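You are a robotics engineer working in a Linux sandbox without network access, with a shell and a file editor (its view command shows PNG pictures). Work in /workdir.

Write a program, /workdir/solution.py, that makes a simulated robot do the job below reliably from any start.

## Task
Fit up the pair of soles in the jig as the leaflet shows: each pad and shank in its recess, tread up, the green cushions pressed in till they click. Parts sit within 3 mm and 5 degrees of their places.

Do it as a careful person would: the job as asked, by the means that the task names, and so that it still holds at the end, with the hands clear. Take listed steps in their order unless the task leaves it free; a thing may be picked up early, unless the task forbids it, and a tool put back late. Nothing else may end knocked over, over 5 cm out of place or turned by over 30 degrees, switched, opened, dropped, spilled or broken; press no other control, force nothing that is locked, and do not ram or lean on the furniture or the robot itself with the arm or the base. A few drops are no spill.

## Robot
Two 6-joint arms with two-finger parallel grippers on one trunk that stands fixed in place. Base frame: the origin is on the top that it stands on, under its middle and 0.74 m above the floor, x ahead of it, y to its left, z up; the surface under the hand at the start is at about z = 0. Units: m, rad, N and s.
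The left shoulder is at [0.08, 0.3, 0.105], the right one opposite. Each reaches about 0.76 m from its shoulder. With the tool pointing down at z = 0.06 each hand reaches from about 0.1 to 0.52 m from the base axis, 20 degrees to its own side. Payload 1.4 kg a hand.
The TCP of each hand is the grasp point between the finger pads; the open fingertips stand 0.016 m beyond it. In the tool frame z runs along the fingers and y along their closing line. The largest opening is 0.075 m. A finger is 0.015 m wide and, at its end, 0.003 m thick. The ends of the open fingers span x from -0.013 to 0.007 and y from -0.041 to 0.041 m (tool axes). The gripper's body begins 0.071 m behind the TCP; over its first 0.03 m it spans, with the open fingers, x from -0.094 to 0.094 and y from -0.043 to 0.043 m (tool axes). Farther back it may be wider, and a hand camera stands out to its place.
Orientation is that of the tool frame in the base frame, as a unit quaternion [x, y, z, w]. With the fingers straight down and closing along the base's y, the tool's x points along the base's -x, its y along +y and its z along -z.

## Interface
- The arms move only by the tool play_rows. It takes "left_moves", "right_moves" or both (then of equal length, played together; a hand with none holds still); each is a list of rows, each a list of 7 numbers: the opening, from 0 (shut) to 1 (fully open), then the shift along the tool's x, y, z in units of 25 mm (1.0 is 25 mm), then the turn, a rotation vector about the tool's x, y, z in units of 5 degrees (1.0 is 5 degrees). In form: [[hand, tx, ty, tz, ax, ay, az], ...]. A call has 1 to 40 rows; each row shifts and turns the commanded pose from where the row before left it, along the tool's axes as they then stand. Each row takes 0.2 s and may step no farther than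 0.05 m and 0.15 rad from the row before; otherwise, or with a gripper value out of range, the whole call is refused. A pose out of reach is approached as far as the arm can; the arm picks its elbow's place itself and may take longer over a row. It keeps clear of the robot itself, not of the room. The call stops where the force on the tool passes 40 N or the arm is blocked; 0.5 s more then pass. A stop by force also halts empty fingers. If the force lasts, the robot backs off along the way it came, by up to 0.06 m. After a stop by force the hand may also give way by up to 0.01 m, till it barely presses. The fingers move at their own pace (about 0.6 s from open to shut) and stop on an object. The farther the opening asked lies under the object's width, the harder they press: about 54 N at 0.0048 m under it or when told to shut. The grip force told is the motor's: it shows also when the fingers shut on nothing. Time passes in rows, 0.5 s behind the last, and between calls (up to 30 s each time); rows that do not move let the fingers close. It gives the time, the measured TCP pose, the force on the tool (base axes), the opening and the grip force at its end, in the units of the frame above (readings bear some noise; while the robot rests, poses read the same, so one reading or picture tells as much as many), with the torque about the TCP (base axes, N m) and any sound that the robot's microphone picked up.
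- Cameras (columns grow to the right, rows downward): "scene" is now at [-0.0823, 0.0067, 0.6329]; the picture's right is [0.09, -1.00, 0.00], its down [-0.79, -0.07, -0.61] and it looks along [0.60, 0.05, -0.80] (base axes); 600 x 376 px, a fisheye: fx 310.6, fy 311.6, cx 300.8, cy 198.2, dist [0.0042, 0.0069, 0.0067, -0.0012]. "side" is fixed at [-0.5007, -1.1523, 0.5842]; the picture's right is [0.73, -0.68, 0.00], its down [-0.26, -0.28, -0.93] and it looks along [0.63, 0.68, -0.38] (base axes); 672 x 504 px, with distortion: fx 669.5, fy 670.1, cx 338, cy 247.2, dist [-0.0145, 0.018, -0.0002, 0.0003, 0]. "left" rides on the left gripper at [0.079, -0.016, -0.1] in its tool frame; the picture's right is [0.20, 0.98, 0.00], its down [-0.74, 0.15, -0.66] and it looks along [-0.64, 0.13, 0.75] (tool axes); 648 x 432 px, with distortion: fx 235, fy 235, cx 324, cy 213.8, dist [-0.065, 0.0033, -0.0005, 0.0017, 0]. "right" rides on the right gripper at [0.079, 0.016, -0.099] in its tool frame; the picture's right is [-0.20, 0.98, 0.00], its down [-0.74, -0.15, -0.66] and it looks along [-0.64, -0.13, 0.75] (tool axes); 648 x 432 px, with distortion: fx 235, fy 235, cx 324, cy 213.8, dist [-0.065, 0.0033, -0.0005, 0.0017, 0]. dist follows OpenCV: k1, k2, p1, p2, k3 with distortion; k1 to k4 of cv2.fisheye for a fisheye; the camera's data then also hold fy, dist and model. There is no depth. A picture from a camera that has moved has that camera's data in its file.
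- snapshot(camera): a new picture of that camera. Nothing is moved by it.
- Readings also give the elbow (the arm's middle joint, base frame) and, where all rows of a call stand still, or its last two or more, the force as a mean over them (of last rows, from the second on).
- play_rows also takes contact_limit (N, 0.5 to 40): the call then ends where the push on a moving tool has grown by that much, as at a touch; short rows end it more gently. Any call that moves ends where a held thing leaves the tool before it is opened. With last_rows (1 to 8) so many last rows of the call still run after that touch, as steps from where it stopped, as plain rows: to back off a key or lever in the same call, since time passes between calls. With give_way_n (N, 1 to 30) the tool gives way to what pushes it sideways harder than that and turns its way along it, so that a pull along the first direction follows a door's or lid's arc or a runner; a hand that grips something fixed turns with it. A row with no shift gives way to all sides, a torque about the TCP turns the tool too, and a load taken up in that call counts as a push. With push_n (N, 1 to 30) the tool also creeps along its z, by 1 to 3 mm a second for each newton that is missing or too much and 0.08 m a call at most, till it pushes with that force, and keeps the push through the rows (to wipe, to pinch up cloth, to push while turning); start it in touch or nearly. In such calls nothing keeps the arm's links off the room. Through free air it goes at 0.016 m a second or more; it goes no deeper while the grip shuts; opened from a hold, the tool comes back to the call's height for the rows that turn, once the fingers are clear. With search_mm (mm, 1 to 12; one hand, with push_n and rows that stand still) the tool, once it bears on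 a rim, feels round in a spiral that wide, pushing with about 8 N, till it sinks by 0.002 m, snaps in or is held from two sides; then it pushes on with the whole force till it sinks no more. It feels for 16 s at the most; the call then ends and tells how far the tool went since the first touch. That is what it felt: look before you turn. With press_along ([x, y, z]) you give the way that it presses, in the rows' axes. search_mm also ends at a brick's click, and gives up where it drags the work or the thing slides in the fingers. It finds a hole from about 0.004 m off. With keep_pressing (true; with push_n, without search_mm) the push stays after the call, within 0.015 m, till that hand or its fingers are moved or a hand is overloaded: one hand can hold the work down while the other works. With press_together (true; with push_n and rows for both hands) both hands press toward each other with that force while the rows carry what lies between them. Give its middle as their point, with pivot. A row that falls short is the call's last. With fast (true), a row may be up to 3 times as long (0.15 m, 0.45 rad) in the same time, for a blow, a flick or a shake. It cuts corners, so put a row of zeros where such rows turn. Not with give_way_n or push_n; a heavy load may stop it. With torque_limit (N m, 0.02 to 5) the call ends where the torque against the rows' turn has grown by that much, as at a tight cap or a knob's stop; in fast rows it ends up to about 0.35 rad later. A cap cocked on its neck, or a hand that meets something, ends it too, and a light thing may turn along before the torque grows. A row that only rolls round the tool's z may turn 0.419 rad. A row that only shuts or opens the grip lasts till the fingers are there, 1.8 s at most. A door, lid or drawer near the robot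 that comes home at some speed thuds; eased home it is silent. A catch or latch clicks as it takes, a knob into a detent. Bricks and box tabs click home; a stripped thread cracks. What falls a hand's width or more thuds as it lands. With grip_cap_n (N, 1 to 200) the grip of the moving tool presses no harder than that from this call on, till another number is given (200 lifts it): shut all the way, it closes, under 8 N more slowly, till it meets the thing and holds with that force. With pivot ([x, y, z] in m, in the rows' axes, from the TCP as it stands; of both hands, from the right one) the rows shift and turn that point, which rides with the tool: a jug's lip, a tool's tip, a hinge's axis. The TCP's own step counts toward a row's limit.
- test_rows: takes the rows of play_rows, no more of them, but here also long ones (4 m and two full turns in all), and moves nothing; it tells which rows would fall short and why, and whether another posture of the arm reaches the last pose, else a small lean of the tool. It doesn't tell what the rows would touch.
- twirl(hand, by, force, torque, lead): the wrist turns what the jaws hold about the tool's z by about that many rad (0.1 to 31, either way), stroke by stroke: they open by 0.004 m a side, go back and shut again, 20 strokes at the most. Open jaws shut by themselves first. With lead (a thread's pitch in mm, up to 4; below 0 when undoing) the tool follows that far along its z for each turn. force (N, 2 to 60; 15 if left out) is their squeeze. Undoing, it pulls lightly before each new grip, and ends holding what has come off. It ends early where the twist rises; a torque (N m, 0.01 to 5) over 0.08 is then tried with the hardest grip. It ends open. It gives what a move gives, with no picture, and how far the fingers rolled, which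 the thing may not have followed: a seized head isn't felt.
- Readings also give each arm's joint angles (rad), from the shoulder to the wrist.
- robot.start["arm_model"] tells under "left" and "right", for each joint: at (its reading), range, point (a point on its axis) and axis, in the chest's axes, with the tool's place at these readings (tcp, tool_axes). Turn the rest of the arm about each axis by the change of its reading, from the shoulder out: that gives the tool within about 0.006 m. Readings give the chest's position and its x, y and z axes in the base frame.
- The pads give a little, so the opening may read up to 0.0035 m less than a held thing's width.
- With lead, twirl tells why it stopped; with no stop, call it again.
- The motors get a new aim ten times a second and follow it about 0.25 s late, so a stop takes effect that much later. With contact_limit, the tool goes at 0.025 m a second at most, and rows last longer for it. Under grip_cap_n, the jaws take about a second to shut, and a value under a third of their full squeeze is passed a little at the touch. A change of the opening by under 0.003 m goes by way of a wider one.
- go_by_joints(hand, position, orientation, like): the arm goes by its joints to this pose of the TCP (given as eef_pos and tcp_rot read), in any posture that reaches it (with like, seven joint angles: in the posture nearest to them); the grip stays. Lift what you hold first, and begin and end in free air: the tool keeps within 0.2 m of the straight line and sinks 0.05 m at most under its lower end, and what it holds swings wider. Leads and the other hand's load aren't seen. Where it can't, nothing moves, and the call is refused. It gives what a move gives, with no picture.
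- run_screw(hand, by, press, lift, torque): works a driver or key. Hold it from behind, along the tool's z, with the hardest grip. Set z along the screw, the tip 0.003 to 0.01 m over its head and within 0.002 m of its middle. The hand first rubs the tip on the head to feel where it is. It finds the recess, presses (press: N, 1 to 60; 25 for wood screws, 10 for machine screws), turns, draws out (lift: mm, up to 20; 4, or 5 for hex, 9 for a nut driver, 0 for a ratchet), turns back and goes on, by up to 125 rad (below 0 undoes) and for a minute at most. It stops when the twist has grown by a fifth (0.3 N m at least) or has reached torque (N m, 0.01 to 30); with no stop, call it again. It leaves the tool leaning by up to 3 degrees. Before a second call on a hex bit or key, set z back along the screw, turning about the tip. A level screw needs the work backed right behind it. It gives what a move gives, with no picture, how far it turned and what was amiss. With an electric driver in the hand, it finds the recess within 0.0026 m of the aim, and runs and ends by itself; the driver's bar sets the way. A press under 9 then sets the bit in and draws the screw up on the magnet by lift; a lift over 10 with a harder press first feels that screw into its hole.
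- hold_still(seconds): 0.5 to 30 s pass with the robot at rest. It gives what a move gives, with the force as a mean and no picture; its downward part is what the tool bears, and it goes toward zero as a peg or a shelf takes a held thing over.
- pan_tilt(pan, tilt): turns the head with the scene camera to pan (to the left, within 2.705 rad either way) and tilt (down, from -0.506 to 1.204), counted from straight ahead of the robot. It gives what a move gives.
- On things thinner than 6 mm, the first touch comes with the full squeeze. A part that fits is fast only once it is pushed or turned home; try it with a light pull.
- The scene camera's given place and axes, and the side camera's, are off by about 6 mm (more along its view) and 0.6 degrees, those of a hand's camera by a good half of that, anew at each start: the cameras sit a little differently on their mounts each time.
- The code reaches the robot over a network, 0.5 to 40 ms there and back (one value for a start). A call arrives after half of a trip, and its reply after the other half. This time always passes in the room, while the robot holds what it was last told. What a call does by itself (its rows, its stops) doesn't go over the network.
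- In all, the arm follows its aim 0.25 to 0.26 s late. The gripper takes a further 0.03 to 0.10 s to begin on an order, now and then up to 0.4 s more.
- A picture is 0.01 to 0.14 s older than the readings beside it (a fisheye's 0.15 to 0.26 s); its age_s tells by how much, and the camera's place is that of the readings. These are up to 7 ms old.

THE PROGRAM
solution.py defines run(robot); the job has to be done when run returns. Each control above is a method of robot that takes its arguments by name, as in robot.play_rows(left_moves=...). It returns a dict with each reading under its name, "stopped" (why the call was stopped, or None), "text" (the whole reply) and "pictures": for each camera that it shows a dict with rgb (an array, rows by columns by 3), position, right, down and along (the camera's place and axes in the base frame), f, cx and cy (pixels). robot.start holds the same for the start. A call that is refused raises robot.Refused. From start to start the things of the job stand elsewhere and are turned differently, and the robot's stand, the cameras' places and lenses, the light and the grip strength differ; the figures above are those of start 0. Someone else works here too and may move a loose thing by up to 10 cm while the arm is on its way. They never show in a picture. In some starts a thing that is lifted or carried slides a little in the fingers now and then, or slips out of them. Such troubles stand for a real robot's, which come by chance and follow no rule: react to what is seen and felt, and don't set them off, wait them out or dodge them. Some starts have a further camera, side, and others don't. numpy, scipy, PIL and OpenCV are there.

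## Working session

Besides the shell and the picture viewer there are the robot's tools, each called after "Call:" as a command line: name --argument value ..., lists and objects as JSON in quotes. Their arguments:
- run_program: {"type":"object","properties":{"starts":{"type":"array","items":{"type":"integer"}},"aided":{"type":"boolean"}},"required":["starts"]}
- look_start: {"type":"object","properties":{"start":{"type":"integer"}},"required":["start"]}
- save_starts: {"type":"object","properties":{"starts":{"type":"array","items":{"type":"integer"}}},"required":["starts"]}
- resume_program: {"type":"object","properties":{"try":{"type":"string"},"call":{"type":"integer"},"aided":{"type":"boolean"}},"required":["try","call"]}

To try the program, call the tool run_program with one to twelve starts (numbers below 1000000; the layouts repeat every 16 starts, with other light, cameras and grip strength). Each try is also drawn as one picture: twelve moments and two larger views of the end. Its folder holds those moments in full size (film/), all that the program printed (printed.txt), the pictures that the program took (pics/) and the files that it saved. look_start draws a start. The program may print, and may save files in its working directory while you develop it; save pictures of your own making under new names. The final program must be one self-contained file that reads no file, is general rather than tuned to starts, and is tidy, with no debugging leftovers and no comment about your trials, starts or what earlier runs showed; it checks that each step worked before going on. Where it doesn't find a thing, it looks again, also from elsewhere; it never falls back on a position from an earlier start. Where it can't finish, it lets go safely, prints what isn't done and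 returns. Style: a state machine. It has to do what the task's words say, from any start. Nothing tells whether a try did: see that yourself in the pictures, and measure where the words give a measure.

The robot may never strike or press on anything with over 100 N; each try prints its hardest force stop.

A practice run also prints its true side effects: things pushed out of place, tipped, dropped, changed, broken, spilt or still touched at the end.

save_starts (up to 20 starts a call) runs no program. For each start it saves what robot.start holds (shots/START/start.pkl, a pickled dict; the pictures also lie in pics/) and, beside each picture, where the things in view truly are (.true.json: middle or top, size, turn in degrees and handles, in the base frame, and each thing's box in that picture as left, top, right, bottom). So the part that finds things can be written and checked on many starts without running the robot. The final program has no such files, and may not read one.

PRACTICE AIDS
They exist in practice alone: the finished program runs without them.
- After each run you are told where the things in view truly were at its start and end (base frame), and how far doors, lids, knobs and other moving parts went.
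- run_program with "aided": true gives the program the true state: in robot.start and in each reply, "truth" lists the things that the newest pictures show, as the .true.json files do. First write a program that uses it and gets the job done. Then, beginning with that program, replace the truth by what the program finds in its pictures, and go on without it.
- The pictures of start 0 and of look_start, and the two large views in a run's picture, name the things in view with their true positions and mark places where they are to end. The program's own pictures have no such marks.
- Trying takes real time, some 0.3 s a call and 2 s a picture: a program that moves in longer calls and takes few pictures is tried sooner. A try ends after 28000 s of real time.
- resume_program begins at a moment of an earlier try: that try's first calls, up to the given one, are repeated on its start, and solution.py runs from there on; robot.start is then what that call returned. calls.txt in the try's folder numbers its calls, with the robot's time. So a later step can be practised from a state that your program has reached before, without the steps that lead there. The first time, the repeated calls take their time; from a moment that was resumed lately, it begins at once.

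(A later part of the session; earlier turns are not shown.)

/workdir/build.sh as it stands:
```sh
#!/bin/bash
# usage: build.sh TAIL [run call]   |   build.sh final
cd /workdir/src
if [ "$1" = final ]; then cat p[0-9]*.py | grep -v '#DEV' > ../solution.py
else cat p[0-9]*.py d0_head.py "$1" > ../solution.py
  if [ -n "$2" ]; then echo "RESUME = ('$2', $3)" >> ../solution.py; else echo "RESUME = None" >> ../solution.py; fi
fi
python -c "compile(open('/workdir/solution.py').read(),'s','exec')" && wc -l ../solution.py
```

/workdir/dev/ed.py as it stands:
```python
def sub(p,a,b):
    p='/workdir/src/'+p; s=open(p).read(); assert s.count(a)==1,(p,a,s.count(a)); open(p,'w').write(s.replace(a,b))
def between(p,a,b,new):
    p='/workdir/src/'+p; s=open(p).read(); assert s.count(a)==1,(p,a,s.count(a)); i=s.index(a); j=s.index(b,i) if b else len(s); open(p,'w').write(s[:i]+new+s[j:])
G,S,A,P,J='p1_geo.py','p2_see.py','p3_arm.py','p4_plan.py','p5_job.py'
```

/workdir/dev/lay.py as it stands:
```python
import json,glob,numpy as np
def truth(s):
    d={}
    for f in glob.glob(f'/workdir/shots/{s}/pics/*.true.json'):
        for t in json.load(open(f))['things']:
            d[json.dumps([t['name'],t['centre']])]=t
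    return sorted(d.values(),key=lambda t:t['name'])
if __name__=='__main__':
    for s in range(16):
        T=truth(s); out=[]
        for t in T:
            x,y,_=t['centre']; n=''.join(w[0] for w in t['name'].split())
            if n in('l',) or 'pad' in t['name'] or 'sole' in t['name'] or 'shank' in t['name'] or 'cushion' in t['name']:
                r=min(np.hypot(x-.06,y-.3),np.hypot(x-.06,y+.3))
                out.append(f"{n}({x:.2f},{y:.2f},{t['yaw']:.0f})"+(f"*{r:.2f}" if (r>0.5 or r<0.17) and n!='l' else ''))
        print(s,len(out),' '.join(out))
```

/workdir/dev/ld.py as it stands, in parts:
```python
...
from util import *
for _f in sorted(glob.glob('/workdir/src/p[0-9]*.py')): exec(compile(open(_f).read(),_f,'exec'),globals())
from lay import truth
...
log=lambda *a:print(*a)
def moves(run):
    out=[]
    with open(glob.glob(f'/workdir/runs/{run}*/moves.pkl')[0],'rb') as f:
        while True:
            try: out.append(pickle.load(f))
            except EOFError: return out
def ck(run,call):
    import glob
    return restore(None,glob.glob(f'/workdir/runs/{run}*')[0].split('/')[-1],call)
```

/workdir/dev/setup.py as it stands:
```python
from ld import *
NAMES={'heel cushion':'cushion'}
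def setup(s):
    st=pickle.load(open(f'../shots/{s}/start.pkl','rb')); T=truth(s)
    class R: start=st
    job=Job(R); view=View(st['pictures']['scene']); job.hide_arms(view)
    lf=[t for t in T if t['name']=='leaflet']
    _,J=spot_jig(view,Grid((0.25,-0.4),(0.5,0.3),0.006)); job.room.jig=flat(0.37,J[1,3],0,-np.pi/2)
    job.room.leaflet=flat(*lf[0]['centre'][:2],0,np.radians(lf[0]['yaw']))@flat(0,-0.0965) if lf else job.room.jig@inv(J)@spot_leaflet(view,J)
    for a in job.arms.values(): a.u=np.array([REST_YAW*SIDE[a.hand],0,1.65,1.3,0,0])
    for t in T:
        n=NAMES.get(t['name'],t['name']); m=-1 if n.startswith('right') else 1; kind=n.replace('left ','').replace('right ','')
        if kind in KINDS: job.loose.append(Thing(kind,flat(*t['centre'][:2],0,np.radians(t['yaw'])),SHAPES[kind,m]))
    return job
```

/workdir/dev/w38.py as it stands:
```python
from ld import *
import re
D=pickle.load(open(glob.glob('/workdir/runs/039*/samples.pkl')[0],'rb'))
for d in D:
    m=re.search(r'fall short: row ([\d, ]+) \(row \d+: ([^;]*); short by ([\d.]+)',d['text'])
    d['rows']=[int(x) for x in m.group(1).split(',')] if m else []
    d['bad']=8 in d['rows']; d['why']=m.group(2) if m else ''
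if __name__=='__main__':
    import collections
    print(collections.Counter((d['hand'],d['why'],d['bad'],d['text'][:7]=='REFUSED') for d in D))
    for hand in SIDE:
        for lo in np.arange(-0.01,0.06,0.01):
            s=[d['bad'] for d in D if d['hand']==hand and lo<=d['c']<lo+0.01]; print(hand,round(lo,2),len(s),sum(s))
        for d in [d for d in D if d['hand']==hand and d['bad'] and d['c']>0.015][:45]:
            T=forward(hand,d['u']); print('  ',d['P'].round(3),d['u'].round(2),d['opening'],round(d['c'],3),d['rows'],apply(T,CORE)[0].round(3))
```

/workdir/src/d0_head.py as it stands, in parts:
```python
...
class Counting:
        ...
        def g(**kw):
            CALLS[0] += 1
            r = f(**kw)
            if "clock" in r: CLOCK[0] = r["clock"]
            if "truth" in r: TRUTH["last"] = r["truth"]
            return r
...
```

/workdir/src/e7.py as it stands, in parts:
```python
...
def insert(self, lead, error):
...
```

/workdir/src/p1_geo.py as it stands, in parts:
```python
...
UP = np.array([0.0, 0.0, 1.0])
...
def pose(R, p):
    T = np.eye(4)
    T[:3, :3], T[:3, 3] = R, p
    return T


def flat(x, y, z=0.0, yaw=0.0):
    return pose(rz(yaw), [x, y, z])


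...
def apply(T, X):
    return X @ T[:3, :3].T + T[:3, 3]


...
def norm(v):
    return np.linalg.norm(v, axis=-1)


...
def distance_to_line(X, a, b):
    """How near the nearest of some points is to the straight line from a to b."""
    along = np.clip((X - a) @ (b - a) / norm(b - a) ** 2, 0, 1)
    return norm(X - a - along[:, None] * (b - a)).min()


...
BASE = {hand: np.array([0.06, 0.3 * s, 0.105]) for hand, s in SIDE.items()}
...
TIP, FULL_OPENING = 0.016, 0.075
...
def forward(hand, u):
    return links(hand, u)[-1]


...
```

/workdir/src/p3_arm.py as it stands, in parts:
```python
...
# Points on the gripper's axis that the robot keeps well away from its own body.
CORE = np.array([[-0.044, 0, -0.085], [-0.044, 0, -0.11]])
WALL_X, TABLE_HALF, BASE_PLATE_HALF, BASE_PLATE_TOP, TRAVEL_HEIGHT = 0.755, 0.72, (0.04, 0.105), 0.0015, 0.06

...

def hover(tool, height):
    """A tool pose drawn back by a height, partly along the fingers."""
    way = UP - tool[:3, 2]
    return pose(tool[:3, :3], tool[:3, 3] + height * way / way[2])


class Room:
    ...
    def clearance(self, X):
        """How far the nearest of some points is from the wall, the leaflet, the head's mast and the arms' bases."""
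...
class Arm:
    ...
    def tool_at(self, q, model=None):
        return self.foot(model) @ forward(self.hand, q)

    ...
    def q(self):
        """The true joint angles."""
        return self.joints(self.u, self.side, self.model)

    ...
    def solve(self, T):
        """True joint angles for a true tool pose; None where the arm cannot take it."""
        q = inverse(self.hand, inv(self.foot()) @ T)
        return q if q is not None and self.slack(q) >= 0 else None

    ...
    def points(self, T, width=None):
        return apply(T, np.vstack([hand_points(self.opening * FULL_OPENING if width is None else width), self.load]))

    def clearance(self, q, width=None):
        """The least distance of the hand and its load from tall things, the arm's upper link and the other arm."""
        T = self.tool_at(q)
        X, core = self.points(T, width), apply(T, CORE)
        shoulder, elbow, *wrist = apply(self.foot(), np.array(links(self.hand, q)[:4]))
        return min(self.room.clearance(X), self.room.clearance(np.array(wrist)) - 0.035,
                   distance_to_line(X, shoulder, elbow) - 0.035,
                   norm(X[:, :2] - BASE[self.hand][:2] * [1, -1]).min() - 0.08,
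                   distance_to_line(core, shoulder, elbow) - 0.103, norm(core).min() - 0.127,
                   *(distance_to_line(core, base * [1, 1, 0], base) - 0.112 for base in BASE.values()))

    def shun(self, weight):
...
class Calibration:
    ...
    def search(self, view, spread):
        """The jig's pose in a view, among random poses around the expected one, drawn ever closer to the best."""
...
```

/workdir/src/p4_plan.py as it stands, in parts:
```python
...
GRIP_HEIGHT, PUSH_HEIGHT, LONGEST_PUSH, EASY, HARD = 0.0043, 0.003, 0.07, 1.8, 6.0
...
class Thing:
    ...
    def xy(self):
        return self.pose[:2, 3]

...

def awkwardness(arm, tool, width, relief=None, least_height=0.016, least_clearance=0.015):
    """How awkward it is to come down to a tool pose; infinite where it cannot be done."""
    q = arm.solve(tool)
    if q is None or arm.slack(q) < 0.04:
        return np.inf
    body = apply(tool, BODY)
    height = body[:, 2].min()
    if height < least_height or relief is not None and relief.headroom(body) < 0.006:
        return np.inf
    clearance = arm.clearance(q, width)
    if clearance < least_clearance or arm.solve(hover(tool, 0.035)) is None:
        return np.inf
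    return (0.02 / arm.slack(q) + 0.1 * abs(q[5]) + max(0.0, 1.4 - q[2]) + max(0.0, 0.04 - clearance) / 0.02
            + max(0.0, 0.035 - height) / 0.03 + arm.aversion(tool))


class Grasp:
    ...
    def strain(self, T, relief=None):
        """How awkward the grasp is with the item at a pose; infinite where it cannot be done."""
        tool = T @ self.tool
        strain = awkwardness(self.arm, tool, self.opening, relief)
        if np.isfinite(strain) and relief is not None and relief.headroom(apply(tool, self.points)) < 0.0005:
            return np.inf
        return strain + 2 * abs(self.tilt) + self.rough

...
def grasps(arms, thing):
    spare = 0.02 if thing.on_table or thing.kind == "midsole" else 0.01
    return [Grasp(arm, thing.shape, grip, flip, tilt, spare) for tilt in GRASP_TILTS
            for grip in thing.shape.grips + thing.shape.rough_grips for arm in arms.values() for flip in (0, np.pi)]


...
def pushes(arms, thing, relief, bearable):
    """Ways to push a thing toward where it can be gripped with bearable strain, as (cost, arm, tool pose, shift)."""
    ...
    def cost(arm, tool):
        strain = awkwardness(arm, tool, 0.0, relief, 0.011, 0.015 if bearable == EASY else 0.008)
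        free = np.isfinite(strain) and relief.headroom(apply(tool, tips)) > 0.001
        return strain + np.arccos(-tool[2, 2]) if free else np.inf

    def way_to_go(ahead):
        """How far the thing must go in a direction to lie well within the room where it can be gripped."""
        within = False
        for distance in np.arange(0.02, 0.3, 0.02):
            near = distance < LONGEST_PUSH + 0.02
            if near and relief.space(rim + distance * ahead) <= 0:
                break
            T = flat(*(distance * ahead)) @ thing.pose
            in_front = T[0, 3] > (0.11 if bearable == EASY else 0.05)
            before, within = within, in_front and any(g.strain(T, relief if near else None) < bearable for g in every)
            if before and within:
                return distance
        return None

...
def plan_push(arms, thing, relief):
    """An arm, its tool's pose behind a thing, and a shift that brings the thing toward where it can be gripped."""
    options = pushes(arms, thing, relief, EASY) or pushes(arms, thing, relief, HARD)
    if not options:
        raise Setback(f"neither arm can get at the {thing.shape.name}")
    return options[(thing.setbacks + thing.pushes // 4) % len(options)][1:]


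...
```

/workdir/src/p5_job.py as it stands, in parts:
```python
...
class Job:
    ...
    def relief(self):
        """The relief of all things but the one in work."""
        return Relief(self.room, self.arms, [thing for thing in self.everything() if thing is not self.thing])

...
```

```bash
cd /workdir && cat > /tmp/e3.py <<'EOF'
import sys; sys.path.insert(0,'/workdir/dev')
from ed import *
sub(A,'''CORE = np.array([[-0.044, 0, -0.085], [-0.044, 0, -0.11]])
''','''CORE, PALM = np.array([[-0.044, 0, -0.085], [-0.044, 0, -0.11]]), np.array([[-0.024, 0, -0.035], [-0.017, 0, -0.056]])
# The robot's body near the table, as rods: their ends, and how near the palm may come.
RODS = [([0, 0, 0.025], [0, 0, 0.06], 0.111)]
RODS += [([x, y - 0.08, 0.034], [x, y + 0.08, 0.034], 0.085) for x, y, _ in BASE.values()]
RODS += [([x, y, 0], [x, y, z], 0.113) for x, y, z in BASE.values()]
''')
sub(A,'''        """The least distance of the hand and its load from tall things, the arm's upper link and the other arm."""
        T = self.tool_at(q)
        X, core = self.points(T, width), apply(T, CORE)
''','''        """The least distance of the hand and its load from tall things and from the robot's own body."""
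        T = self.tool_at(q)
        X, core, palm = self.points(T, width), apply(T, CORE), apply(T, PALM)
''')
sub(A,'''                   *(distance_to_line(core, base * [1, 1, 0], base) - 0.112 for base in BASE.values()))
''','''                   *(distance_to_line(core, base * [1, 1, 0], base) - 0.112 for base in BASE.values()),
                   *(distance_to_line(palm, np.array(a), np.array(b)) - least for a, b, least in RODS))
''')
EOF
python3 /tmp/e3.py; cd dev; cat > w43.py <<'EOF'
from setup import *
import ld,re
job,_=ck('036_start200',431)
for l in open('/workdir/runs/036_start200/log.txt'):
    m=re.search(r'push (\w+) \[[^\]]*\] \[([^\]]*)\]',l)
    if m: q=np.array(m.group(2).split(),float); print(m.group(1),q.round(2),round(job.arms[m.group(1)].clearance(q,0.0),3),end=' -> ')
    if 'SETBACK' in l or '  pushed' in l: print(l[9:70].strip())
from w38 import D
job,_=ck('036_start206',684); a=job.arms['left']
c=np.array([a.clearance(d['q'],d['opening']*0.075) for d in D]); use=np.array([not d['rows'] or d['rows'][0]>=6 for d in D]); bad=np.array([bool(d['rows']) for d in D])
for lo,hi in ((-1,0),(0,.008),(.008,.015),(.015,.02),(.02,.03),(.03,1)):
    s=use&(c>=lo)&(c<hi); print(lo,hi,s.sum(),bad[s].sum())
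EOF
python3 w43.py
cat > t_home.py <<'EOF'
from setup import *
import ld
ld.log=lambda *a:None
for s in map(int,sys.argv[1:]):
    job=setup(s)
    for thing in list(job.loose):
        if min(norm(thing.xy-b[:2]) for b in list(BASE.values())+[np.zeros(3)])>0.25: continue
        job.thing=thing; keepl=job.loose; home=thing.pose
        if thing.kind!='midsole': job.loose=[t for t in job.loose if t.kind!='midsole']
        R=job.relief(); job.loose=keepl; G=grasps(job.arms,thing); txt=''
        for m in range(6):
            ok=[(g.strain(thing.pose,R),g) for g in G]; ok=[o for o in ok if np.isfinite(o[0])]
            if ok: b=min(ok,key=lambda o:o[0]); txt+=' OK n=%d %s %.1f'%(len(ok),b[1].arm.hand,b[0]); break
            try: arm,tool,shift=plan_push(job.arms,thing,R); thing.pose=flat(*(0.7*shift))@thing.pose; txt+=' push %s %s'%(arm.hand,shift[:2].round(3))
            except Setback: txt+=' FAIL'; break
        if 'push' in txt or 'FAIL' in txt or len(ok)<8: print(s,thing.shape.name,home[:2,3],txt,flush=True)
        thing.pose=home
EOF
(OMP_NUM_THREADS=1 python3 t_home.py 0 1 2 3 4 5 6 7 > /tmp/h1.txt 2>&1 &); OMP_NUM_THREADS=1 python3 t_home.py 8 9 10 11 12 13 14 15 > /tmp/h2.txt 2>&1; sleep 15; cat /tmp/h1.txt /tmp/h2.txt
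```

```text
left [-1.22 -0.05  2.41  1.21 -0.17  1.24] -0.026 -> SETBACK fetch the left arm would come too near to the robot
left [-0.29 -0.06  2.43  1.21  0.15 -1.24] 0.008 -> pushed [1.6 0.6 0.6] ([0.105, 0.183, 0.006], 101.0, 0, [0.
SETBACK pick the right arm would come too near to the robot
left [-1.17 -0.    2.43  1.17  0.   -0.77] -0.035 -> SETBACK fetch no free path for the left arm
left [-1.17 -0.1   2.46  1.22  0.09 -1.36] -0.037 -> SETBACK fetch the left arm would come too near to the robot
left [-1.56 -0.13  2.46  1.24 -0.17  1.48] -0.041 -> SETBACK fetch the left arm would come too near to the robot
right [ 1.68  0.54  1.65  0.51 -0.07 -1.38] -0.034 -> SETBACK fetch the right arm would come too near to the robot
left [-1.52 -0.07  2.43  1.21 -0.15  1.28] -0.037 -> SETBACK fetch the left arm would come too near to the robot
left [-1.2   0.04  2.38  1.17 -0.01 -0.79] -0.024 -> SETBACK fetch the left arm would come too near to the robot
right [1.42 0.39 2.06 0.01 0.18 1.61] -0.01 -> SETBACK fetch the right arm would come too near to the robot
right [1.42 0.46 1.79 0.45 0.12 1.58] -0.006 -> pushed [-3.4  0.8  1.2] ([0.167, 0.202, 0.006], 100.0, 0,
-1 0 180 112
0 0.008 102 31
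0.008 0.015 77 14
0.015 0.02 53 3
0.02 0.03 95 2
0.03 1 132 0
0 right toe pad [0.115 0.182]  push left [0.054 0.054] push left [0.033 0.033] OK n=12 left 1.3
1 right inner pad [0.15  0.262]  push left [-0.02  -0.073] push left [-0.02  -0.073] OK n=17 left 1.3
2 left heel pad [0.101 0.023]  push right [0.012 0.044] OK n=11 left 1.3
2 left shank [0.099 0.174]  OK n=1 left 3.3
8 right toe pad [0.133 0.217]  push left [0.038 0.066] push left [0.038 0.066] OK n=9 left 1.5
9 left heel pad [0.097 0.142]  OK n=6 left 2.0
9 right toe pad [ 0.113 -0.02 ]  push left [-0.    -0.046] OK n=5 left 1.6
10 left cushion [ 0.107 -0.431]  OK n=4 right 2.0
11 left shank [ 0.086 -0.163]  OK n=1 right 3.1
13 right inner pad [0.116 0.194]  push right [0.047 0.047] push left [0.047 0.047] OK n=15 left 1.1
15 left heel pad [0.176 0.309]  push left [0.    0.076] OK n=5 left 2.1
```

```bash
cd /workdir && cat > /tmp/e4.py <<'EOF'
import sys; sys.path.insert(0,'/workdir/dev')
from ed import *
sub(A,'''RODS = [([0, 0, 0.025], [0, 0, 0.06], 0.111)]
RODS += [([x, y - 0.08, 0.034], [x, y + 0.08, 0.034], 0.085) for x, y, _ in BASE.values()]
RODS += [([x, y, 0], [x, y, z], 0.113) for x, y, z in BASE.values()]
''','''RODS = [(0.025 * UP, 0.06 * UP, 0.111)] + [(base * [1, 1, 0], base, 0.113) for base in BASE.values()]
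RODS += [(base + [0, -0.08, -0.071], base + [0, 0.08, -0.071], 0.085) for base in BASE.values()]
''')
sub(A,'''def hover(tool, height):''','''def berth(X):
    """How far points keep beyond the distance at which the robot holds a palm back from its body."""
    return min(distance_to_line(X, a, b) - least for a, b, least in RODS)


def hover(tool, height):''')
sub(A,'''    def clearance(self, q, width=None):''','''    def clearance(self, q, width=None, daring=0.0):''')
sub(A,"X, core, palm = self.points(T, width), apply(T, CORE), apply(T, PALM)","X, core = self.points(T, width), apply(T, CORE)")
sub(A,'''                   distance_to_line(X, shoulder, elbow) - 0.035,
''','''                   distance_to_line(X, shoulder, elbow) - 0.035, berth(apply(T, PALM)) + daring,
''')
sub(A,''' for base in BASE.values()),
                   *(distance_to_line(palm, np.array(a), np.array(b)) - least for a, b, least in RODS))
''',''' for base in BASE.values()))
''')
sub(P,"least_height=0.016, least_clearance=0.015):","least_height=0.016, daring=False):")
sub(P,'''    clearance = arm.clearance(q, width)
    if clearance < least_clearance or''','''    clearance = arm.clearance(q, width, 0.02 * daring)
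    if clearance < (0.008 if daring else 0.015) or''')
sub(P,"awkwardness(arm, tool, 0.0, relief, 0.011, 0.015 if bearable == EASY else 0.008)","awkwardness(arm, tool, 0.0, relief, 0.011, bearable == HARD)")
sub(P,'''            T = flat(*(distance * ahead)) @ thing.pose
''','''            T = flat(*(distance * ahead)) @ thing.pose
            if bearable == EASY and berth(T[None, :3, 3]) < min(0.02, berth(thing.pose[None, :3, 3]) - 0.003):
                break
''')
EOF
python3 /tmp/e4.py; cd dev; sed -e "s#/workdir/src/p\[#/workdir/src_bak8/p[#" ld.py > /tmp/ld.py; mkdir -p /tmp/old && cp /tmp/ld.py setup.py t_home.py util.py lay.py /tmp/old/ && (OMP_NUM_THREADS=1 PYTHONPATH=/tmp/old python3 /tmp/old/t_home.py 0 1 2 3 4 5 6 7 8 9 10 11 12 13 14 15 > /tmp/h1.txt 2>&1 &); OMP_NUM_THREADS=1 python3 t_home.py 0 1 2 3 4 5 6 7 8 9 10 11 12 13 14 15 > /tmp/h2.txt 2>&1; sleep 5; echo OLD; cat /tmp/h1.txt; echo NEW; cat /tmp/h2.txt
```

```text
OLD
Traceback (most recent call last):
  File "/tmp/old/t_home.py", line 1, in <module>
    from setup import *
  File "/tmp/old/setup.py", line 1, in <module>
    from ld import *
  File "/tmp/old/ld.py", line 2, in <module>
    from util import *
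  File "/tmp/old/util.py", line 1, in <module>
    import numpy as np, cv2, pickle
ModuleNotFoundError: No module named 'cv2'
NEW
0 right toe pad [0.115 0.182]  push left [0.054 0.054] push left [0.033 0.033] OK n=12 left 1.3
1 right inner pad [0.15  0.262]  push left [-0.02  -0.073] push left [-0.02  -0.073] OK n=17 left 1.3
2 left heel pad [0.101 0.023]  push left [0.04  0.011] OK n=34 left 0.6
2 left shank [0.099 0.174]  OK n=1 left 3.3
3 right midsole [0.275 0.311]  OK n=4 left 0.7
7 left heel pad [0.112 0.012]  OK n=1 left 3.0
8 right toe pad [0.133 0.217]  push left [0.064 0.017] OK n=3 left 2.5
9 left heel pad [0.097 0.142]  OK n=6 left 2.0
9 right toe pad [ 0.113 -0.02 ]  push left [-0.    -0.046] OK n=5 left 1.6
10 left cushion [ 0.107 -0.431]  OK n=4 right 2.0
11 left shank [ 0.086 -0.163]  OK n=1 right 3.1
13 right inner pad [0.116 0.194]  push right [0.047 0.047] push left [0.047 0.047] OK n=15 left 1.1
15 left heel pad [0.176 0.309]  push left [0.    0.076] OK n=5 left 2.1
```

```bash
cd /workdir/dev && (OMP_NUM_THREADS=1 python3 /tmp/old/t_home.py 0 1 2 3 4 5 6 7 > /tmp/h1.txt 2>&1 &); OMP_NUM_THREADS=1 python3 /tmp/old/t_home.py 8 9 10 11 12 13 14 15 > /tmp/h3.txt 2>&1; while pgrep -f t_home.py >/dev/null; do sleep 2; done; cat /tmp/h1.txt /tmp/h3.txt; grep -H "push \|pushed" ../runs/03[12]_*/log.txt ../runs/036_*/log.txt | grep -v start200 | cut -c9-175 | head -50
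```

```text
0 right toe pad [0.115 0.182]  OK n=1 right 4.0
1 right inner pad [0.15  0.262]  push left [0.038 0.066] OK n=6 left 1.6
2 left heel pad [0.101 0.023]  push left [ 0.033 -0.033] OK n=15 left 1.2
2 left shank [0.099 0.174]  OK n=7 right 2.3
3 right midsole [0.275 0.311]  OK n=4 left 0.7
7 left heel pad [0.112 0.012]  OK n=7 right 1.3
8 right toe pad [0.133 0.217]  push left [0.054 0.054] OK n=1 left 3.2
9 right toe pad [ 0.113 -0.02 ]  OK n=3 left 1.6
11 left shank [ 0.086 -0.163]  OK n=4 left 2.8
13 right inner pad [0.116 0.194]  OK n=2 left 2.9
15 left heel pad [0.176 0.309]  push left [0.038 0.066] OK n=11 left 1.5
031_start100/log.txt:[ 764.6] push right [-0.0658  0.038   0.    ] [-0.5334  1.2272  0.6872  0.3834  0.1334 -1.7004] ([0.648, -0.659, 0.006], 28.0, 0, [0.0, 0.011])
031_start100/log.txt:[ 783.7]    pushed [ 2.1 -2.6  5.3] ([0.631, -0.649, 0.006], 29.0, 0, [0.0, 0.011])
031_start100/log.txt:[ 789.3] push right [-0.0537  0.0537  0.    ] [-0.6063  1.2306  0.5825  0.6481 -0.1027  1.9008] ([0.631, -0.649, 0.006], 29.0, 0, [0.0, 0.011])
031_start100/log.txt:[ 811.1]    pushed [ 3.5 -4.5  7.4] ([0.622, -0.642, 0.006], 28.0, 0, [0.0, 0.011])
031_start100/log.txt:[ 830.5] push right [-0.0537  0.0537  0.    ] [-0.609   1.1116  0.861   0.388  -0.108   1.6558] ([0.622, -0.642, 0.006], 28.0, 0, [0.0, 0.011])
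031_start100/log.txt:[ 845.1]    pushed [ 3.2 -3.6  7.3] ([0.605, -0.628, 0.006], 32.0, 0, [0.0, 0.011])
031_start102/log.txt:[ 431.3] push right [-0.0615  0.0355  0.    ] [-0.4772  0.9649  1.0538  0.3639  0.211   0.5802] ([0.627, -0.525, 0.005], -171.0, 0, [0.0, 0.01])
031_start102/log.txt:[ 450.0] push right [-0.0615  0.0355  0.    ] [-0.4689  1.0618  0.8128  0.606   0.1828  0.5675] ([0.627, -0.525, 0.005], -171.0, 0, [0.0, 0.01])
031_start102/log.txt:[ 468.4]    pushed [1.6 0.9 0.8] ([0.616, -0.518, 0.005], -171.0, 0, [0.0, 0.01])
031_start102/log.txt:[ 474.3] push right [-0.0658  0.038   0.    ] [-0.5155  0.8552  1.4643 -0.0604  0.2711  1.3511] ([0.616, -0.518, 0.005], -171.0, 0, [0.0, 0.01])
031_start102/log.txt:[ 492.3]    pushed [ 2.4 -2.5  3.6] ([0.598, -0.509, 0.005], -169.0, 0, [0.0, 0.01])
031_start102/log.txt:[ 497.5] push right [-0.0734 -0.0197  0.    ] [-0.4564  0.8147  1.3588  0.3064  0.18    1.3415] ([0.598, -0.509, 0.005], -169.0, 0, [0.0, 0.01])
031_start102/log.txt:[ 513.5]    pushed [4.8 1.1 8.6] ([0.571, -0.514, 0.013], -171.0, 40, [-0.001, 0.026])
031_start102/log.txt:[ 961.5] push right [-0.0537  0.0537  0.    ] [-0.61    1.1664  0.8192  0.3071 -0.1297  1.6682] ([0.63, -0.671, 0.006], -129.0, 0, [0.0, 0.011])
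031_start102/log.txt:[ 975.7]    pushed [-0.2 -2.   1.2] ([0.621, -0.663, 0.006], -131.0, 0, [0.0, 0.011])
031_start102/log.txt:[ 981.3] push right [-0.0537  0.0537  0.    ] [-0.6095  1.1407  0.8168  0.4051 -0.1203  1.6748] ([0.621, -0.663, 0.006], -131.0, 0, [0.0, 0.011])
031_start102/log.txt:[ 994.7]    pushed [ 2.2 -3.4  7.4] ([0.6, -0.64, 0.006], -135.0, 0, [0.0, 0.011])
031_start102/log.txt:[ 999.9] push right [-0.038   0.0658  0.    ] [-0.6171  1.0285  0.9641  0.4686 -0.0964  1.6705] ([0.6, -0.64, 0.006], -135.0, 0, [0.0, 0.011])
031_start102/log.txt:[1013.7]    pushed [ 3.9 -4.   7.6] ([0.571, -0.594, 0.006], -134.0, 0, [0.0, 0.011])
031_start102/log.txt:[1018.8] push right [-0.038   0.0658  0.    ] [-0.5118  0.8204  1.3501  0.2974  0.1198 -1.7253] ([0.571, -0.593, 0.006], -134.0, 0, [0.0, 0.011])
031_start102/log.txt:[1039.7]    pushed [ 5.1 -4.   8.4] ([0.541, -0.561, 0.006], -113.0, 0, [0.0, 0.011])
031_start102/log.txt:[1044.6] push right [-0.038   0.0658  0.    ] [-0.667   0.7559  1.4575  0.2795  0.2291  1.2729] ([0.54, -0.561, 0.006], -113.0, 0, [0.0, 0.011])
031_start102/log.txt:[1064.2]    pushed [ 5.6 -6.7  8.8] ([0.517, -0.517, 0.006], -116.0, 0, [0.0, 0.011])
031_start104/log.txt:[ 608.5] push left [-0.0197 -0.0734  0.    ] [-0.2865 -0.0521  2.4294  1.2014  0.1485 -1.2431] ([0.133, 0.217, 0.006], 98.0, 0, [0.0, 0.011])
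031_start104/log.txt:[ 628.5]    pushed [ 6.1 -2.1  1.7] ([0.109, 0.201, 0.006], 84.0, 0, [0.0, 0.011])
031_start104/log.txt:[ 636.5] push left [0.0658 0.038  0.    ] [-1.3711  0.013   2.3527  1.1873 -0.2059  1.1574] ([0.108, 0.201, 0.006], 84.0, 0, [0.0, 0.011])
031_start104/log.txt:[ 660.8]    pushed [ 1.5 -1.9 -0.7] ([0.152, 0.247, 0.006], 115.0, 0, [0.0, 0.011])
031_start104/log.txt:[ 668.6] push left [0.0537 0.0537 0.    ] [-0.8897 -0.0328  2.4059  1.1984 -0.1723  1.2291] ([0.152, 0.249, 0.006], 116.0, 0, [0.0, 0.011])
031_start104/log.txt:[ 687.0]    pushed [ 3.8 -3.4  1.1] ([0.177, 0.301, 0.006], 140.0, 0, [0.0, 0.011])
031_start104/log.txt:[ 694.9] push left [0.0467 0.0467 0.    ] [-0.3674 -0.0528  2.4294  1.1996 -0.1662  1.2298] ([0.177, 0.301, 0.006], 140.0, 0, [0.0, 0.011])
031_start104/log.txt:[ 712.6]    pushed [ 7.8 -2.7  1.9] ([0.179, 0.334, 0.006], 164.0, 0, [0.0, 0.011])
031_start104/log.txt:[ 720.3] push left [ 0.0572 -0.033   0.    ] [0.3081 0.0263 2.4169 1.1614 0.0172 0.8288] ([0.179, 0.334, 0.006], 165.0, 0, [0.0, 0.011])
031_start104/log.txt:[ 736.1] push left [ 0.0572 -0.033   0.    ] [ 0.6892 -0.0407  2.4163  1.1941  0.1828 -1.1966] ([0.179, 0.334, 0.006], 165.0, 0, [0.0, 0.011])
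031_start104/log.txt:[ 750.5]    pushed [6.2 0.5 1.5] ([0.199, 0.304, 0.006], 176.0, 0, [0.0, 0.011])
031_start105/log.txt:[ 918.3] push right [-0.0197  0.0734  0.    ] [-0.8018  1.1413  0.7395  0.579  -0.0941  1.6627] ([0.548, -0.737, 0.006], 22.0, 0, [0.0, 0.011])
031_start105/log.txt:[ 934.8]    pushed [ 2.2 -4.6  6.8] ([0.528, -0.689, 0.006], 49.0, 0, [0.0, 0.011])
031_start105/log.txt:[ 939.7] push right [-0.0197  0.0734  0.    ] [-0.7708  0.8757  1.2423  0.3418 -0.0895  1.658 ] ([0.528, -0.689, 0.006], 49.0, 0, [0.0, 0.011])
031_start105/log.txt:[ 951.8]    pushed [ 3.7 -4.8  7.5] ([0.506, -0.643, 0.006], 53.0, 0, [0.0, 0.011])
031_start108/log.txt:[ 356.1] push right [-0.0686  0.0184  0.    ] [-0.5677  1.3021  0.6018  0.3323  0.118  -1.6701] ([0.637, -0.709, 0.005], -64.0, 0, [0.0, 0.01])
031_start108/log.txt:[ 375.6]    pushed [ 2.7 -0.3  3.4] ([0.588, -0.686, 0.005], -56.0, 0, [0.0, 0.01])
031_start108/log.txt:[ 380.5] push right [-0.0658  0.038   0.    ] [-0.581   1.1894  0.6576  0.619   0.0914 -1.6938] ([0.587, -0.685, 0.005], -55.0, 0, [0.0, 0.01])
031_start108/log.txt:[ 396.5]    pushed [ 3.1 -1.3  4.4] ([0.542, -0.652, 0.005], -46.0, 0, [0.0, 0.01])
031_start108/log.txt:[1019.0] push right [0.    0.076 0.   ] [-0.9727  0.978   1.0547  0.4251 -0.0945  1.6585] ([0.447, -0.792, 0.006], -164.0, 0, [0.0, 0.011])
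031_start108/log.txt:[1034.3]    pushed [ 1.1 -5.1  5.9] ([0.433, -0.743, 0.006], -153.0, 0, [0.0, 0.011])
031_start108/log.txt:[1039.4] push right [0.    0.076 0.   ] [-0.9492  0.7774  1.4228  0.2575 -0.0887  1.652 ] ([0.432, -0.743, 0.006], -153.0, 0, [0.0, 0.011])
031_start108/log.txt:[1053.8]    pushed [ 1.1 -5.9  6.9] ([0.433, -0.689, 0.006], -154.0, 0, [0.0, 0.011])
031_start111/log.txt:[ 616.7] push right [-0.076  0.     0.   ] [-0.2416  0.7345  1.637  -0.052   0.2544  1.3389] ([0.599, -0.353, 0.006], -98.0, 0, [0.0, 0.011])
031_start111/log.txt:[ 632.3]    pushed [ 3.7 -0.2  6.5] ([0.587, -0.353, 0.006], -95.0, 0, [0.0, 0.011])
031_start111/log.txt:[ 638.0] push right [-0.0734  0.0197  0.    ] [-0.255   0.7304  1.5091  0.2513  0.2189  1.2905] ([0.587, -0.353, 0.006], -95.0, 0, [0.0, 0.011])
031_start111/log.txt:[ 651.9]    pushed [ 4.8 -2.4  7.3] ([0.533, -0.341, 0.006], -84.0, 0, [0.0, 0.011])
```

```bash
cd /workdir/dev && cat > w44.py <<'EOF'
from ld import *
import os
rows=[]
for d in sorted(glob.glob('/workdir/runs/03[26]_start*')):
    r=os.path.basename(d)
    with open(d+'/moves.pkl','rb') as f:
        while True:
            try: m=pickle.load(f)
            except EOFError: break
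            hand,tag,u=m[0],m[1],m[6]; T=forward(hand,u); X=apply(T,PALM)
            t=[distance_to_line(X,a,b)-l for a,b,l in RODS]
            rows.append((min(t),int(np.argmin(t)),r,hand,tag,apply(T,TIP*UP).round(3),u.round(2)))
rows.sort(key=lambda r:r[0]); seen=set()
for r in rows:
    if r[0]<0.02 and (r[1],r[2],r[4]) not in seen: seen.add((r[1],r[2],r[4])); print(round(r[0],3),*r[1:])
EOF
python3 w44.py; grep -H -B6 "too near" ../runs/032_*/log.txt | grep "push \|plan \|rehearsal" | cut -c9-230
```

```text
-0.017 3 032_start120 left fetch [0.103 0.209 0.008] [-1.13 -0.02  2.39  1.21 -0.21  1.1 ]
-0.011 3 032_start129 left fetch [0.111 0.221 0.014] [-1.12  0.12  2.32  1.25 -0.11  0.81]
-0.011 3 036_start200 right fetch [0.063 0.181 0.012] [1.42 0.46 1.79 0.42 0.14 1.57]
-0.009 3 032_start128 left fetch [0.066 0.182 0.006] [-1.17  0.08  2.34  1.16 -0.05 -0.8 ]
-0.002 1 032_start120 left fetch [0.136 0.252 0.006] [-0.17 -0.09  2.47  1.25  0.05 -1.47]
0.004 3 032_start125 left fetch [0.142 0.204 0.001] [-1.11 -0.04  2.4   1.16 -0.06  1.35]
0.004 1 032_start129 left fetch [0.144 0.291 0.017] [ 0.15 -0.02  2.4   1.29  0.1  -1.16]
0.006 1 036_start200 left fetch [0.141 0.263 0.007] [-0.29 -0.06  2.43  1.23  0.16 -1.26]
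0.009 0 032_start119 right pick [0.122 0.004 0.008] [ 1.43  0.4   1.76  1.01 -0.02 -0.35]
0.009 3 036_start200 left recover [0.064 0.195 0.066] [-1.2  -0.05  2.22  1.45 -0.01 -0.83]
0.01 0 036_start215 right pick [0.123 0.006 0.009] [ 1.43  0.4   1.75  1.02 -0.02 -0.35]
0.013 3 036_start221 left pick [ 0.106  0.19  -0.001] [-0.77  0.11  2.36  1.08 -0.17 -0.38]
0.014 4 032_start122 right pick [ 0.095 -0.429  0.019] [-0.75  0.03  2.36  1.13 -0.27 -0.53]
0.014 4 032_start120 right set_down [ 0.131 -0.153  0.014] [ 1.33 -0.34  2.48  0.99  0.04 -1.29]
0.017 1 032_start129 left pick [0.145 0.225 0.06 ] [-0.93 -0.43  2.36  1.31 -0.07  0.97]
0.017 3 032_start125 left pick [0.091 0.14  0.003] [-1.26 -0.31  2.5   0.88  0.07 -0.79]
0.018 1 032_start129 left recover [0.145 0.223 0.06 ] [-0.93 -0.44  2.36  1.3  -0.07  0.98]
0.019 2 032_start122 right pick [ 0.097 -0.422  0.064] [-1.26 -0.59  2.4   1.28  0.22 -1.31]
0.019 3 032_start117 left pick [0.167 0.236 0.004] [-0.93 -0.31  2.55  1.    0.09  0.84]
0.019 3 036_start213 left pick [0.168 0.237 0.002] [-0.93 -0.31  2.55  1.    0.09  0.84]
0.02 2 032_start122 right recover [ 0.098 -0.423  0.064] [-1.27 -0.59  2.4   1.28  0.22 -1.31]
032_start122/log.txt-[ 422.1] CK 306 plan left cushion
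032_start122/log.txt-[ 422.1] plan left cushion ('right', np.float64(0.0), True, array([ 0.3114, -0.1295]))
032_start122/log.txt-[ 430.5]    rehearsal: right hand would fall short: row 1, 2, 4 (row 1: the arm would meet the robot's body; short by 0.005 m and 0.0 rad; another posture of the arm reaches the last pose)
032_start122/log.txt-[ 436.4] CK 316 plan left cushion
032_start122/log.txt-[ 436.4] plan left cushion ('right', np.float64(-20.0), True, array([ 0.3114, -0.1295]))
032_start122/log.txt-[ 444.3]    rehearsal: right hand would fall short: row 1, 2 (row 1: the arm would meet the robot's body; short by 0.025 m and 0.0 rad; another posture of the arm reaches the last pose)
032_start122/log.txt-[ 505.2] CK 367 plan left cushion
032_start122/log.txt-[ 505.2] plan left cushion ('right', np.float64(20.0), False, array([ 0.28, -0.24]))
032_start122/log.txt-[ 513.3]    rehearsal: right hand would fall short: row 4 (row 4: the arm would meet the robot's body; short by 0.004 m and 0.0 rad; another posture of the arm reaches the last pose)
032_start122/log.txt-[ 523.1] CK 382 plan left cushion
032_start122/log.txt-[ 523.1] plan left cushion ('right', np.float64(0.0), False, array([ 0.28, -0.26]))
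032_start122/log.txt-[ 532.1]    rehearsal: right hand would fall short: row 1, 2, 4 (row 1: the arm would meet the robot's body; short by 0.015 m and 0.017 rad; another posture of the arm reaches the last pose)
032_start122/log.txt-[ 542.0] CK 397 plan left cushion
032_start122/log.txt-[ 542.0] plan left cushion ('right', np.float64(0.0), False, array([ 0.28, -0.28]))
032_start122/log.txt-[ 549.8]    rehearsal: right hand would fall short: row 4 (row 4: the arm would meet the robot's body; short by 0.005 m and 0.017 rad; another posture of the arm reaches the last pose)
032_start122/log.txt-[ 626.6] CK 472 plan right outer pad
032_start122/log.txt-[ 626.6] plan right outer pad ('right', np.float64(10.0), True, array([0.4173, 0.0085]))
032_start122/log.txt-[ 633.2]    rehearsal: right hand would fall short: row 5 (row 5: the arm would meet the robot's body; short by 0.012 m and 0.035 rad; another posture of the arm reaches the last pose)
032_start122/log.txt-[ 638.9] CK 482 plan right outer pad
032_start122/log.txt-[ 638.9] plan right outer pad ('right', np.float64(-20.0), True, array([0.4173, 0.0085]))
032_start122/log.txt-[ 644.6]    rehearsal: right hand would fall short: row 5 (row 5: the arm would meet the robot's body; short by 0.004 m and 0.017 rad; another posture of the arm reaches the last pose)
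032_start125/log.txt-[ 540.9] CK 391 plan right inner pad
032_start125/log.txt-[ 540.9] plan right inner pad ('right', np.float64(-42.0), False, array([0.24, 0.1 ]))
032_start125/log.txt-[ 559.6]    rehearsal: right hand would fall short: row 4, 5, 7, 8, 10, 11, 13 (row 4: the arm would meet the robot's body; short by 0.008 m and 0.017 rad; another posture of the arm reaches the last p
032_start129/log.txt-[ 846.2] CK 626 plan right inner pad
032_start129/log.txt-[ 846.2] plan right inner pad ('left', np.float64(30.0), False, array([0.26, 0.2 ]))
032_start129/log.txt-[ 852.1]    rehearsal: left hand would fall short: row 4 (row 4: the arm would meet the robot's body; short by 0.004 m and 0.0 rad; another posture of the arm reaches the last pose)
032_start129/log.txt-[ 857.5] CK 636 plan right inner pad
032_start129/log.txt-[ 857.5] plan right inner pad ('left', np.float64(0.0), False, array([0.28, 0.22]))
032_start129/log.txt-[ 863.5]    rehearsal: left hand would fall short: row 1, 2, 4 (row 1: the arm would meet the robot's body; short by 0.016 m and 0.035 rad; another posture of the arm reaches the last pose)
032_start129/log.txt-[1022.7] CK 768 plan right inner pad
032_start129/log.txt-[1022.7] plan right inner pad ('left', np.float64(20.0), False, array([0.26, 0.2 ]))
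032_start129/log.txt-[1028.2]    rehearsal: left hand would fall short: row 1, 2, 4 (row 1: the arm would meet the robot's body; short by 0.004 m and 0.0 rad; another posture of the arm reaches the last pose)
032_start129/log.txt-[1043.7] CK 783 plan right inner pad
032_start129/log.txt-[1043.7] plan right inner pad None
032_start129/log.txt-[1043.7] push left [0.046 0.    0.   ] [-0.7547 -0.0315  2.4197  1.2018  0.1154 -1.3198] ([0.143, 0.209, 0.006], -104.0, 0, [0.0, 0.011])
032_start129/log.txt-[1052.1]    rehearsal: left hand would fall short: row 1, 2, 4, 5, 7 (row 1: the arm would meet the robot's body; short by 0.014 m and 0.052 rad; another posture of the arm reaches the last pose)
032_start129/log.txt-[1066.2] CK 798 plan right inner pad
032_start129/log.txt-[1066.2] plan right inner pad None
032_start129/log.txt-[1066.2] push left [0.0444 0.0119 0.    ] [-0.779   0.1033  2.3423  1.1588  0.0178 -0.7547] ([0.143, 0.209, 0.006], -104.0, 0, [0.0, 0.011])
032_start129/log.txt-[1075.2]    rehearsal: left hand would fall short: row 1, 2, 14, 15 (row 1: the arm would meet the robot's body; short by 0.009 m and 0.017 rad; another posture of the arm reaches the last pose)
```

```bash
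cd /workdir && cat > /tmp/e5.py <<'EOF'
import sys; sys.path.insert(0,'/workdir/dev')
from ed import *
sub(A,"0.06 * UP, 0.111)] + [(base * [1, 1, 0], base, 0.113)","0.06 * UP, 0.086)] + [(base * [1, 1, 0], base, 0.088)")
sub(A,"base + [0, 0.08, -0.071], 0.085)","base + [0, 0.08, -0.071], 0.06)")
sub(A,"# The robot's body near the table, as rods: their ends, and how near the palm may come.","# The mast's foot, the arms' columns and their base plates as rods: both ends, and how far the palm must stay off.")
sub(A,'''"""How far points keep beyond the distance at which the robot holds a palm back from its body."""''','''"""How far points are from the room that the robot keeps free around its feet."""''')
sub(A,'''    def clearance(self, q, width=None, daring=0.0):''','''    def clearance(self, q, width=None):''')
sub(A,"berth(apply(T, PALM)) + daring,","berth(apply(T, PALM)),")
sub(P,"least_height=0.016, daring=False):","least_height=0.016, least_clearance=0.015):")
sub(P,'''    clearance = arm.clearance(q, width, 0.02 * daring)
    if clearance < (0.008 if daring else 0.015) or''','''    clearance = arm.clearance(q, width)
    if clearance < least_clearance or''')
sub(P,"awkwardness(arm, tool, 0.0, relief, 0.011, bearable == HARD)","awkwardness(arm, tool, 0.0, relief, 0.011, 0.015 if bearable == EASY else 0.008)")
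sub(P,"< min(0.02, berth(","< min(0.045, berth(")
EOF
python3 /tmp/e5.py; cd dev; (OMP_NUM_THREADS=1 python3 t_home.py 0 1 2 3 4 5 6 7 > /tmp/h1.txt 2>&1 &); OMP_NUM_THREADS=1 python3 t_home.py 8 9 10 11 12 13 14 15 > /tmp/h3.txt 2>&1; while pgrep -f t_home.py >/dev/null; do sleep 2; done; cat /tmp/h1.txt /tmp/h3.txt
cat > w45.py <<'EOF'
from ld import *
import ld
ld.log=lambda *a:None
for run,call in (('036_start200',431),('036_start200',458),('036_start200',889),('032_start129',626),('032_start129',783),('032_start122',306),('032_start125',391)):
    job,state=ck(run,call); thing=job.thing; R=job.relief()
    for a in job.arms.values(): a.failures=[]
    G=[(round(g.strain(thing.pose,R),1),g.arm.hand,round(np.degrees(g.tilt))) for g in grasps(job.arms,thing) if np.isfinite(g.strain(thing.pose,R))]
    print(run,call,thing.shape.name,thing.xy.round(3),sorted(G)[:4])
    if not G:
        o=pushes(job.arms,thing,R,EASY); print('   easy',len(o))
        o=o or pushes(job.arms,thing,R,HARD)
        for c,arm,tool,shift in o[:5]: print('  ',round(c,2),arm.hand,shift.round(3),arm.solve(tool).round(2),round(berth(apply(tool,PALM))-0.025,3))
EOF
python3 w45.py
```

```text
0 right toe pad [0.115 0.182]  OK n=1 right 4.2
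1 right inner pad [0.15  0.262]  push left [0.047 0.047] OK n=12 left 1.4
2 left heel pad [0.101 0.023]  push left [ 0.038 -0.066] OK n=16 right 1.5
3 right midsole [0.275 0.311]  OK n=4 left 0.7
7 left heel pad [0.112 0.012]  OK n=7 right 1.3
8 right toe pad [0.133 0.217]  push left [0.066 0.038] OK n=5 left 2.4
9 right toe pad [ 0.113 -0.02 ]  OK n=3 left 1.6
13 right inner pad [0.116 0.194]  OK n=3 left 2.9
15 left heel pad [0.176 0.309]  push left [0.038 0.066] OK n=11 left 1.5
036_start200 431 right toe pad [0.134 0.217] []
   easy 75
   1.6 left [0.066 0.038 0.   ] [-0.85  0.07  2.36  1.17 -0.01 -0.8 ] 0.001
   1.66 left [0.066 0.038 0.   ] [-0.75  0.04  2.39  1.17 -0.06 -0.9 ] -0.0
   1.71 left [0.066 0.038 0.   ] [-0.77 -0.25  2.52  1.08 -0.03 -0.92] -0.006
   1.92 left [0.066 0.038 0.   ] [-0.86 -0.03  2.4   1.22  0.07 -1.4 ] -0.004
   2.03 left [0.073 0.02  0.   ] [-0.84  0.03  2.4   1.17 -0.01 -0.8 ] -0.008
036_start200 458 right toe pad [0.104 0.184] []
   easy 89
   2.01 left [0.066 0.038 0.   ] [-1.19  0.15  2.26  1.18 -0.01 -0.78] 0.005
   2.14 left [0.066 0.038 0.   ] [-1.11  0.13  2.29  1.18 -0.06 -0.89] 0.002
   2.19 right [0.066 0.038 0.   ] [1.41 0.44 1.83 0.44 0.13 1.56] 0.002
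   2.39 right [0.066 0.038 0.   ] [1.41 0.46 1.78 0.47 0.13 1.33] -0.001
   2.47 left [0.073 0.02  0.   ] [-1.21  0.12  2.3   1.18 -0.01 -0.8 ] -0.004
036_start200 889 right toe pad [0.105 0.184] []
   easy 95
   1.98 left [0.066 0.038 0.   ] [-1.19  0.15  2.26  1.18 -0.01 -0.78] 0.005
   2.08 left [0.066 0.038 0.   ] [-1.55 -0.1   2.4   1.05 -0.04  0.65] -0.002
   2.12 left [0.066 0.038 0.   ] [-1.11  0.13  2.29  1.18 -0.06 -0.89] 0.003
   2.16 right [0.066 0.038 0.   ] [1.41 0.44 1.83 0.44 0.13 1.56] 0.003
   2.39 right [0.066 0.038 0.   ] [1.41 0.46 1.78 0.47 0.13 1.33] -0.0
032_start129 626 right inner pad [0.142 0.209] [(np.float64(2.3), 'left', 30), (np.float64(2.5), 'left', 10), (np.float64(2.7), 'left', 20), (np.float64(3.0), 'left', 30)]
032_start129 783 right inner pad [0.143 0.21 ] [(np.float64(2.2), 'left', 30), (np.float64(2.5), 'left', 10), (np.float64(2.7), 'left', 20), (np.float64(3.0), 'left', 30)]
032_start122 306 left cushion [ 0.112 -0.433] [(np.float64(0.6), 'right', 0), (np.float64(0.9), 'right', 10), (np.float64(1.0), 'right', 20), (np.float64(1.2), 'right', -10)]
032_start125 391 right inner pad [0.117 0.193] [(np.float64(2.2), 'left', 30), (np.float64(2.3), 'left', 0), (np.float64(2.4), 'left', 10), (np.float64(2.6), 'left', 20)]
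```

```bash
cd /workdir/src && cat build.sh && ./build.sh final && wc /workdir/solution.py && awk 'length>120' /workdir/solution.py | wc -l; grep -n "DEV\|log(" /workdir/solution.py | head; python3 -m pyflakes /workdir/solution.py 2>&1 | head; python3 -m py_compile /workdir/solution.py && echo ok
```

```text
348:# Colours as log(R/G), log(B/G) and a range of log brightness, in a picture balanced on the table's green.
381:        chroma = np.log(rgb[..., [0, 2]] / rgb[..., 1:2])
384:        self.red, self.blue = (np.log(self.rgb[..., k] / self.rgb[..., 1]) for k in (0, 2))
385:        self.bright = np.log(self.rgb[..., 1] / TABLE_RGB[1])
457:                darkness = -4 * np.log(cv2.morphologyEx(red + 20, cv2.MORPH_CLOSE, np.ones((7, 7))))
633:    shade, best = np.log(view.rgb.min(-1)), (0.35, None)
641:    log("   leaflet", best[0])  #DEV
830:        keep(self, view)  #DEV
935:        before = (self.hand, TAG[0], self.u, self.aim, aims[-4:], len(aims))  #DEV
938:            note(self, reply)  #DEV
python3.13: No module named pyflakes
okcat: build.sh: No such file or directory
```

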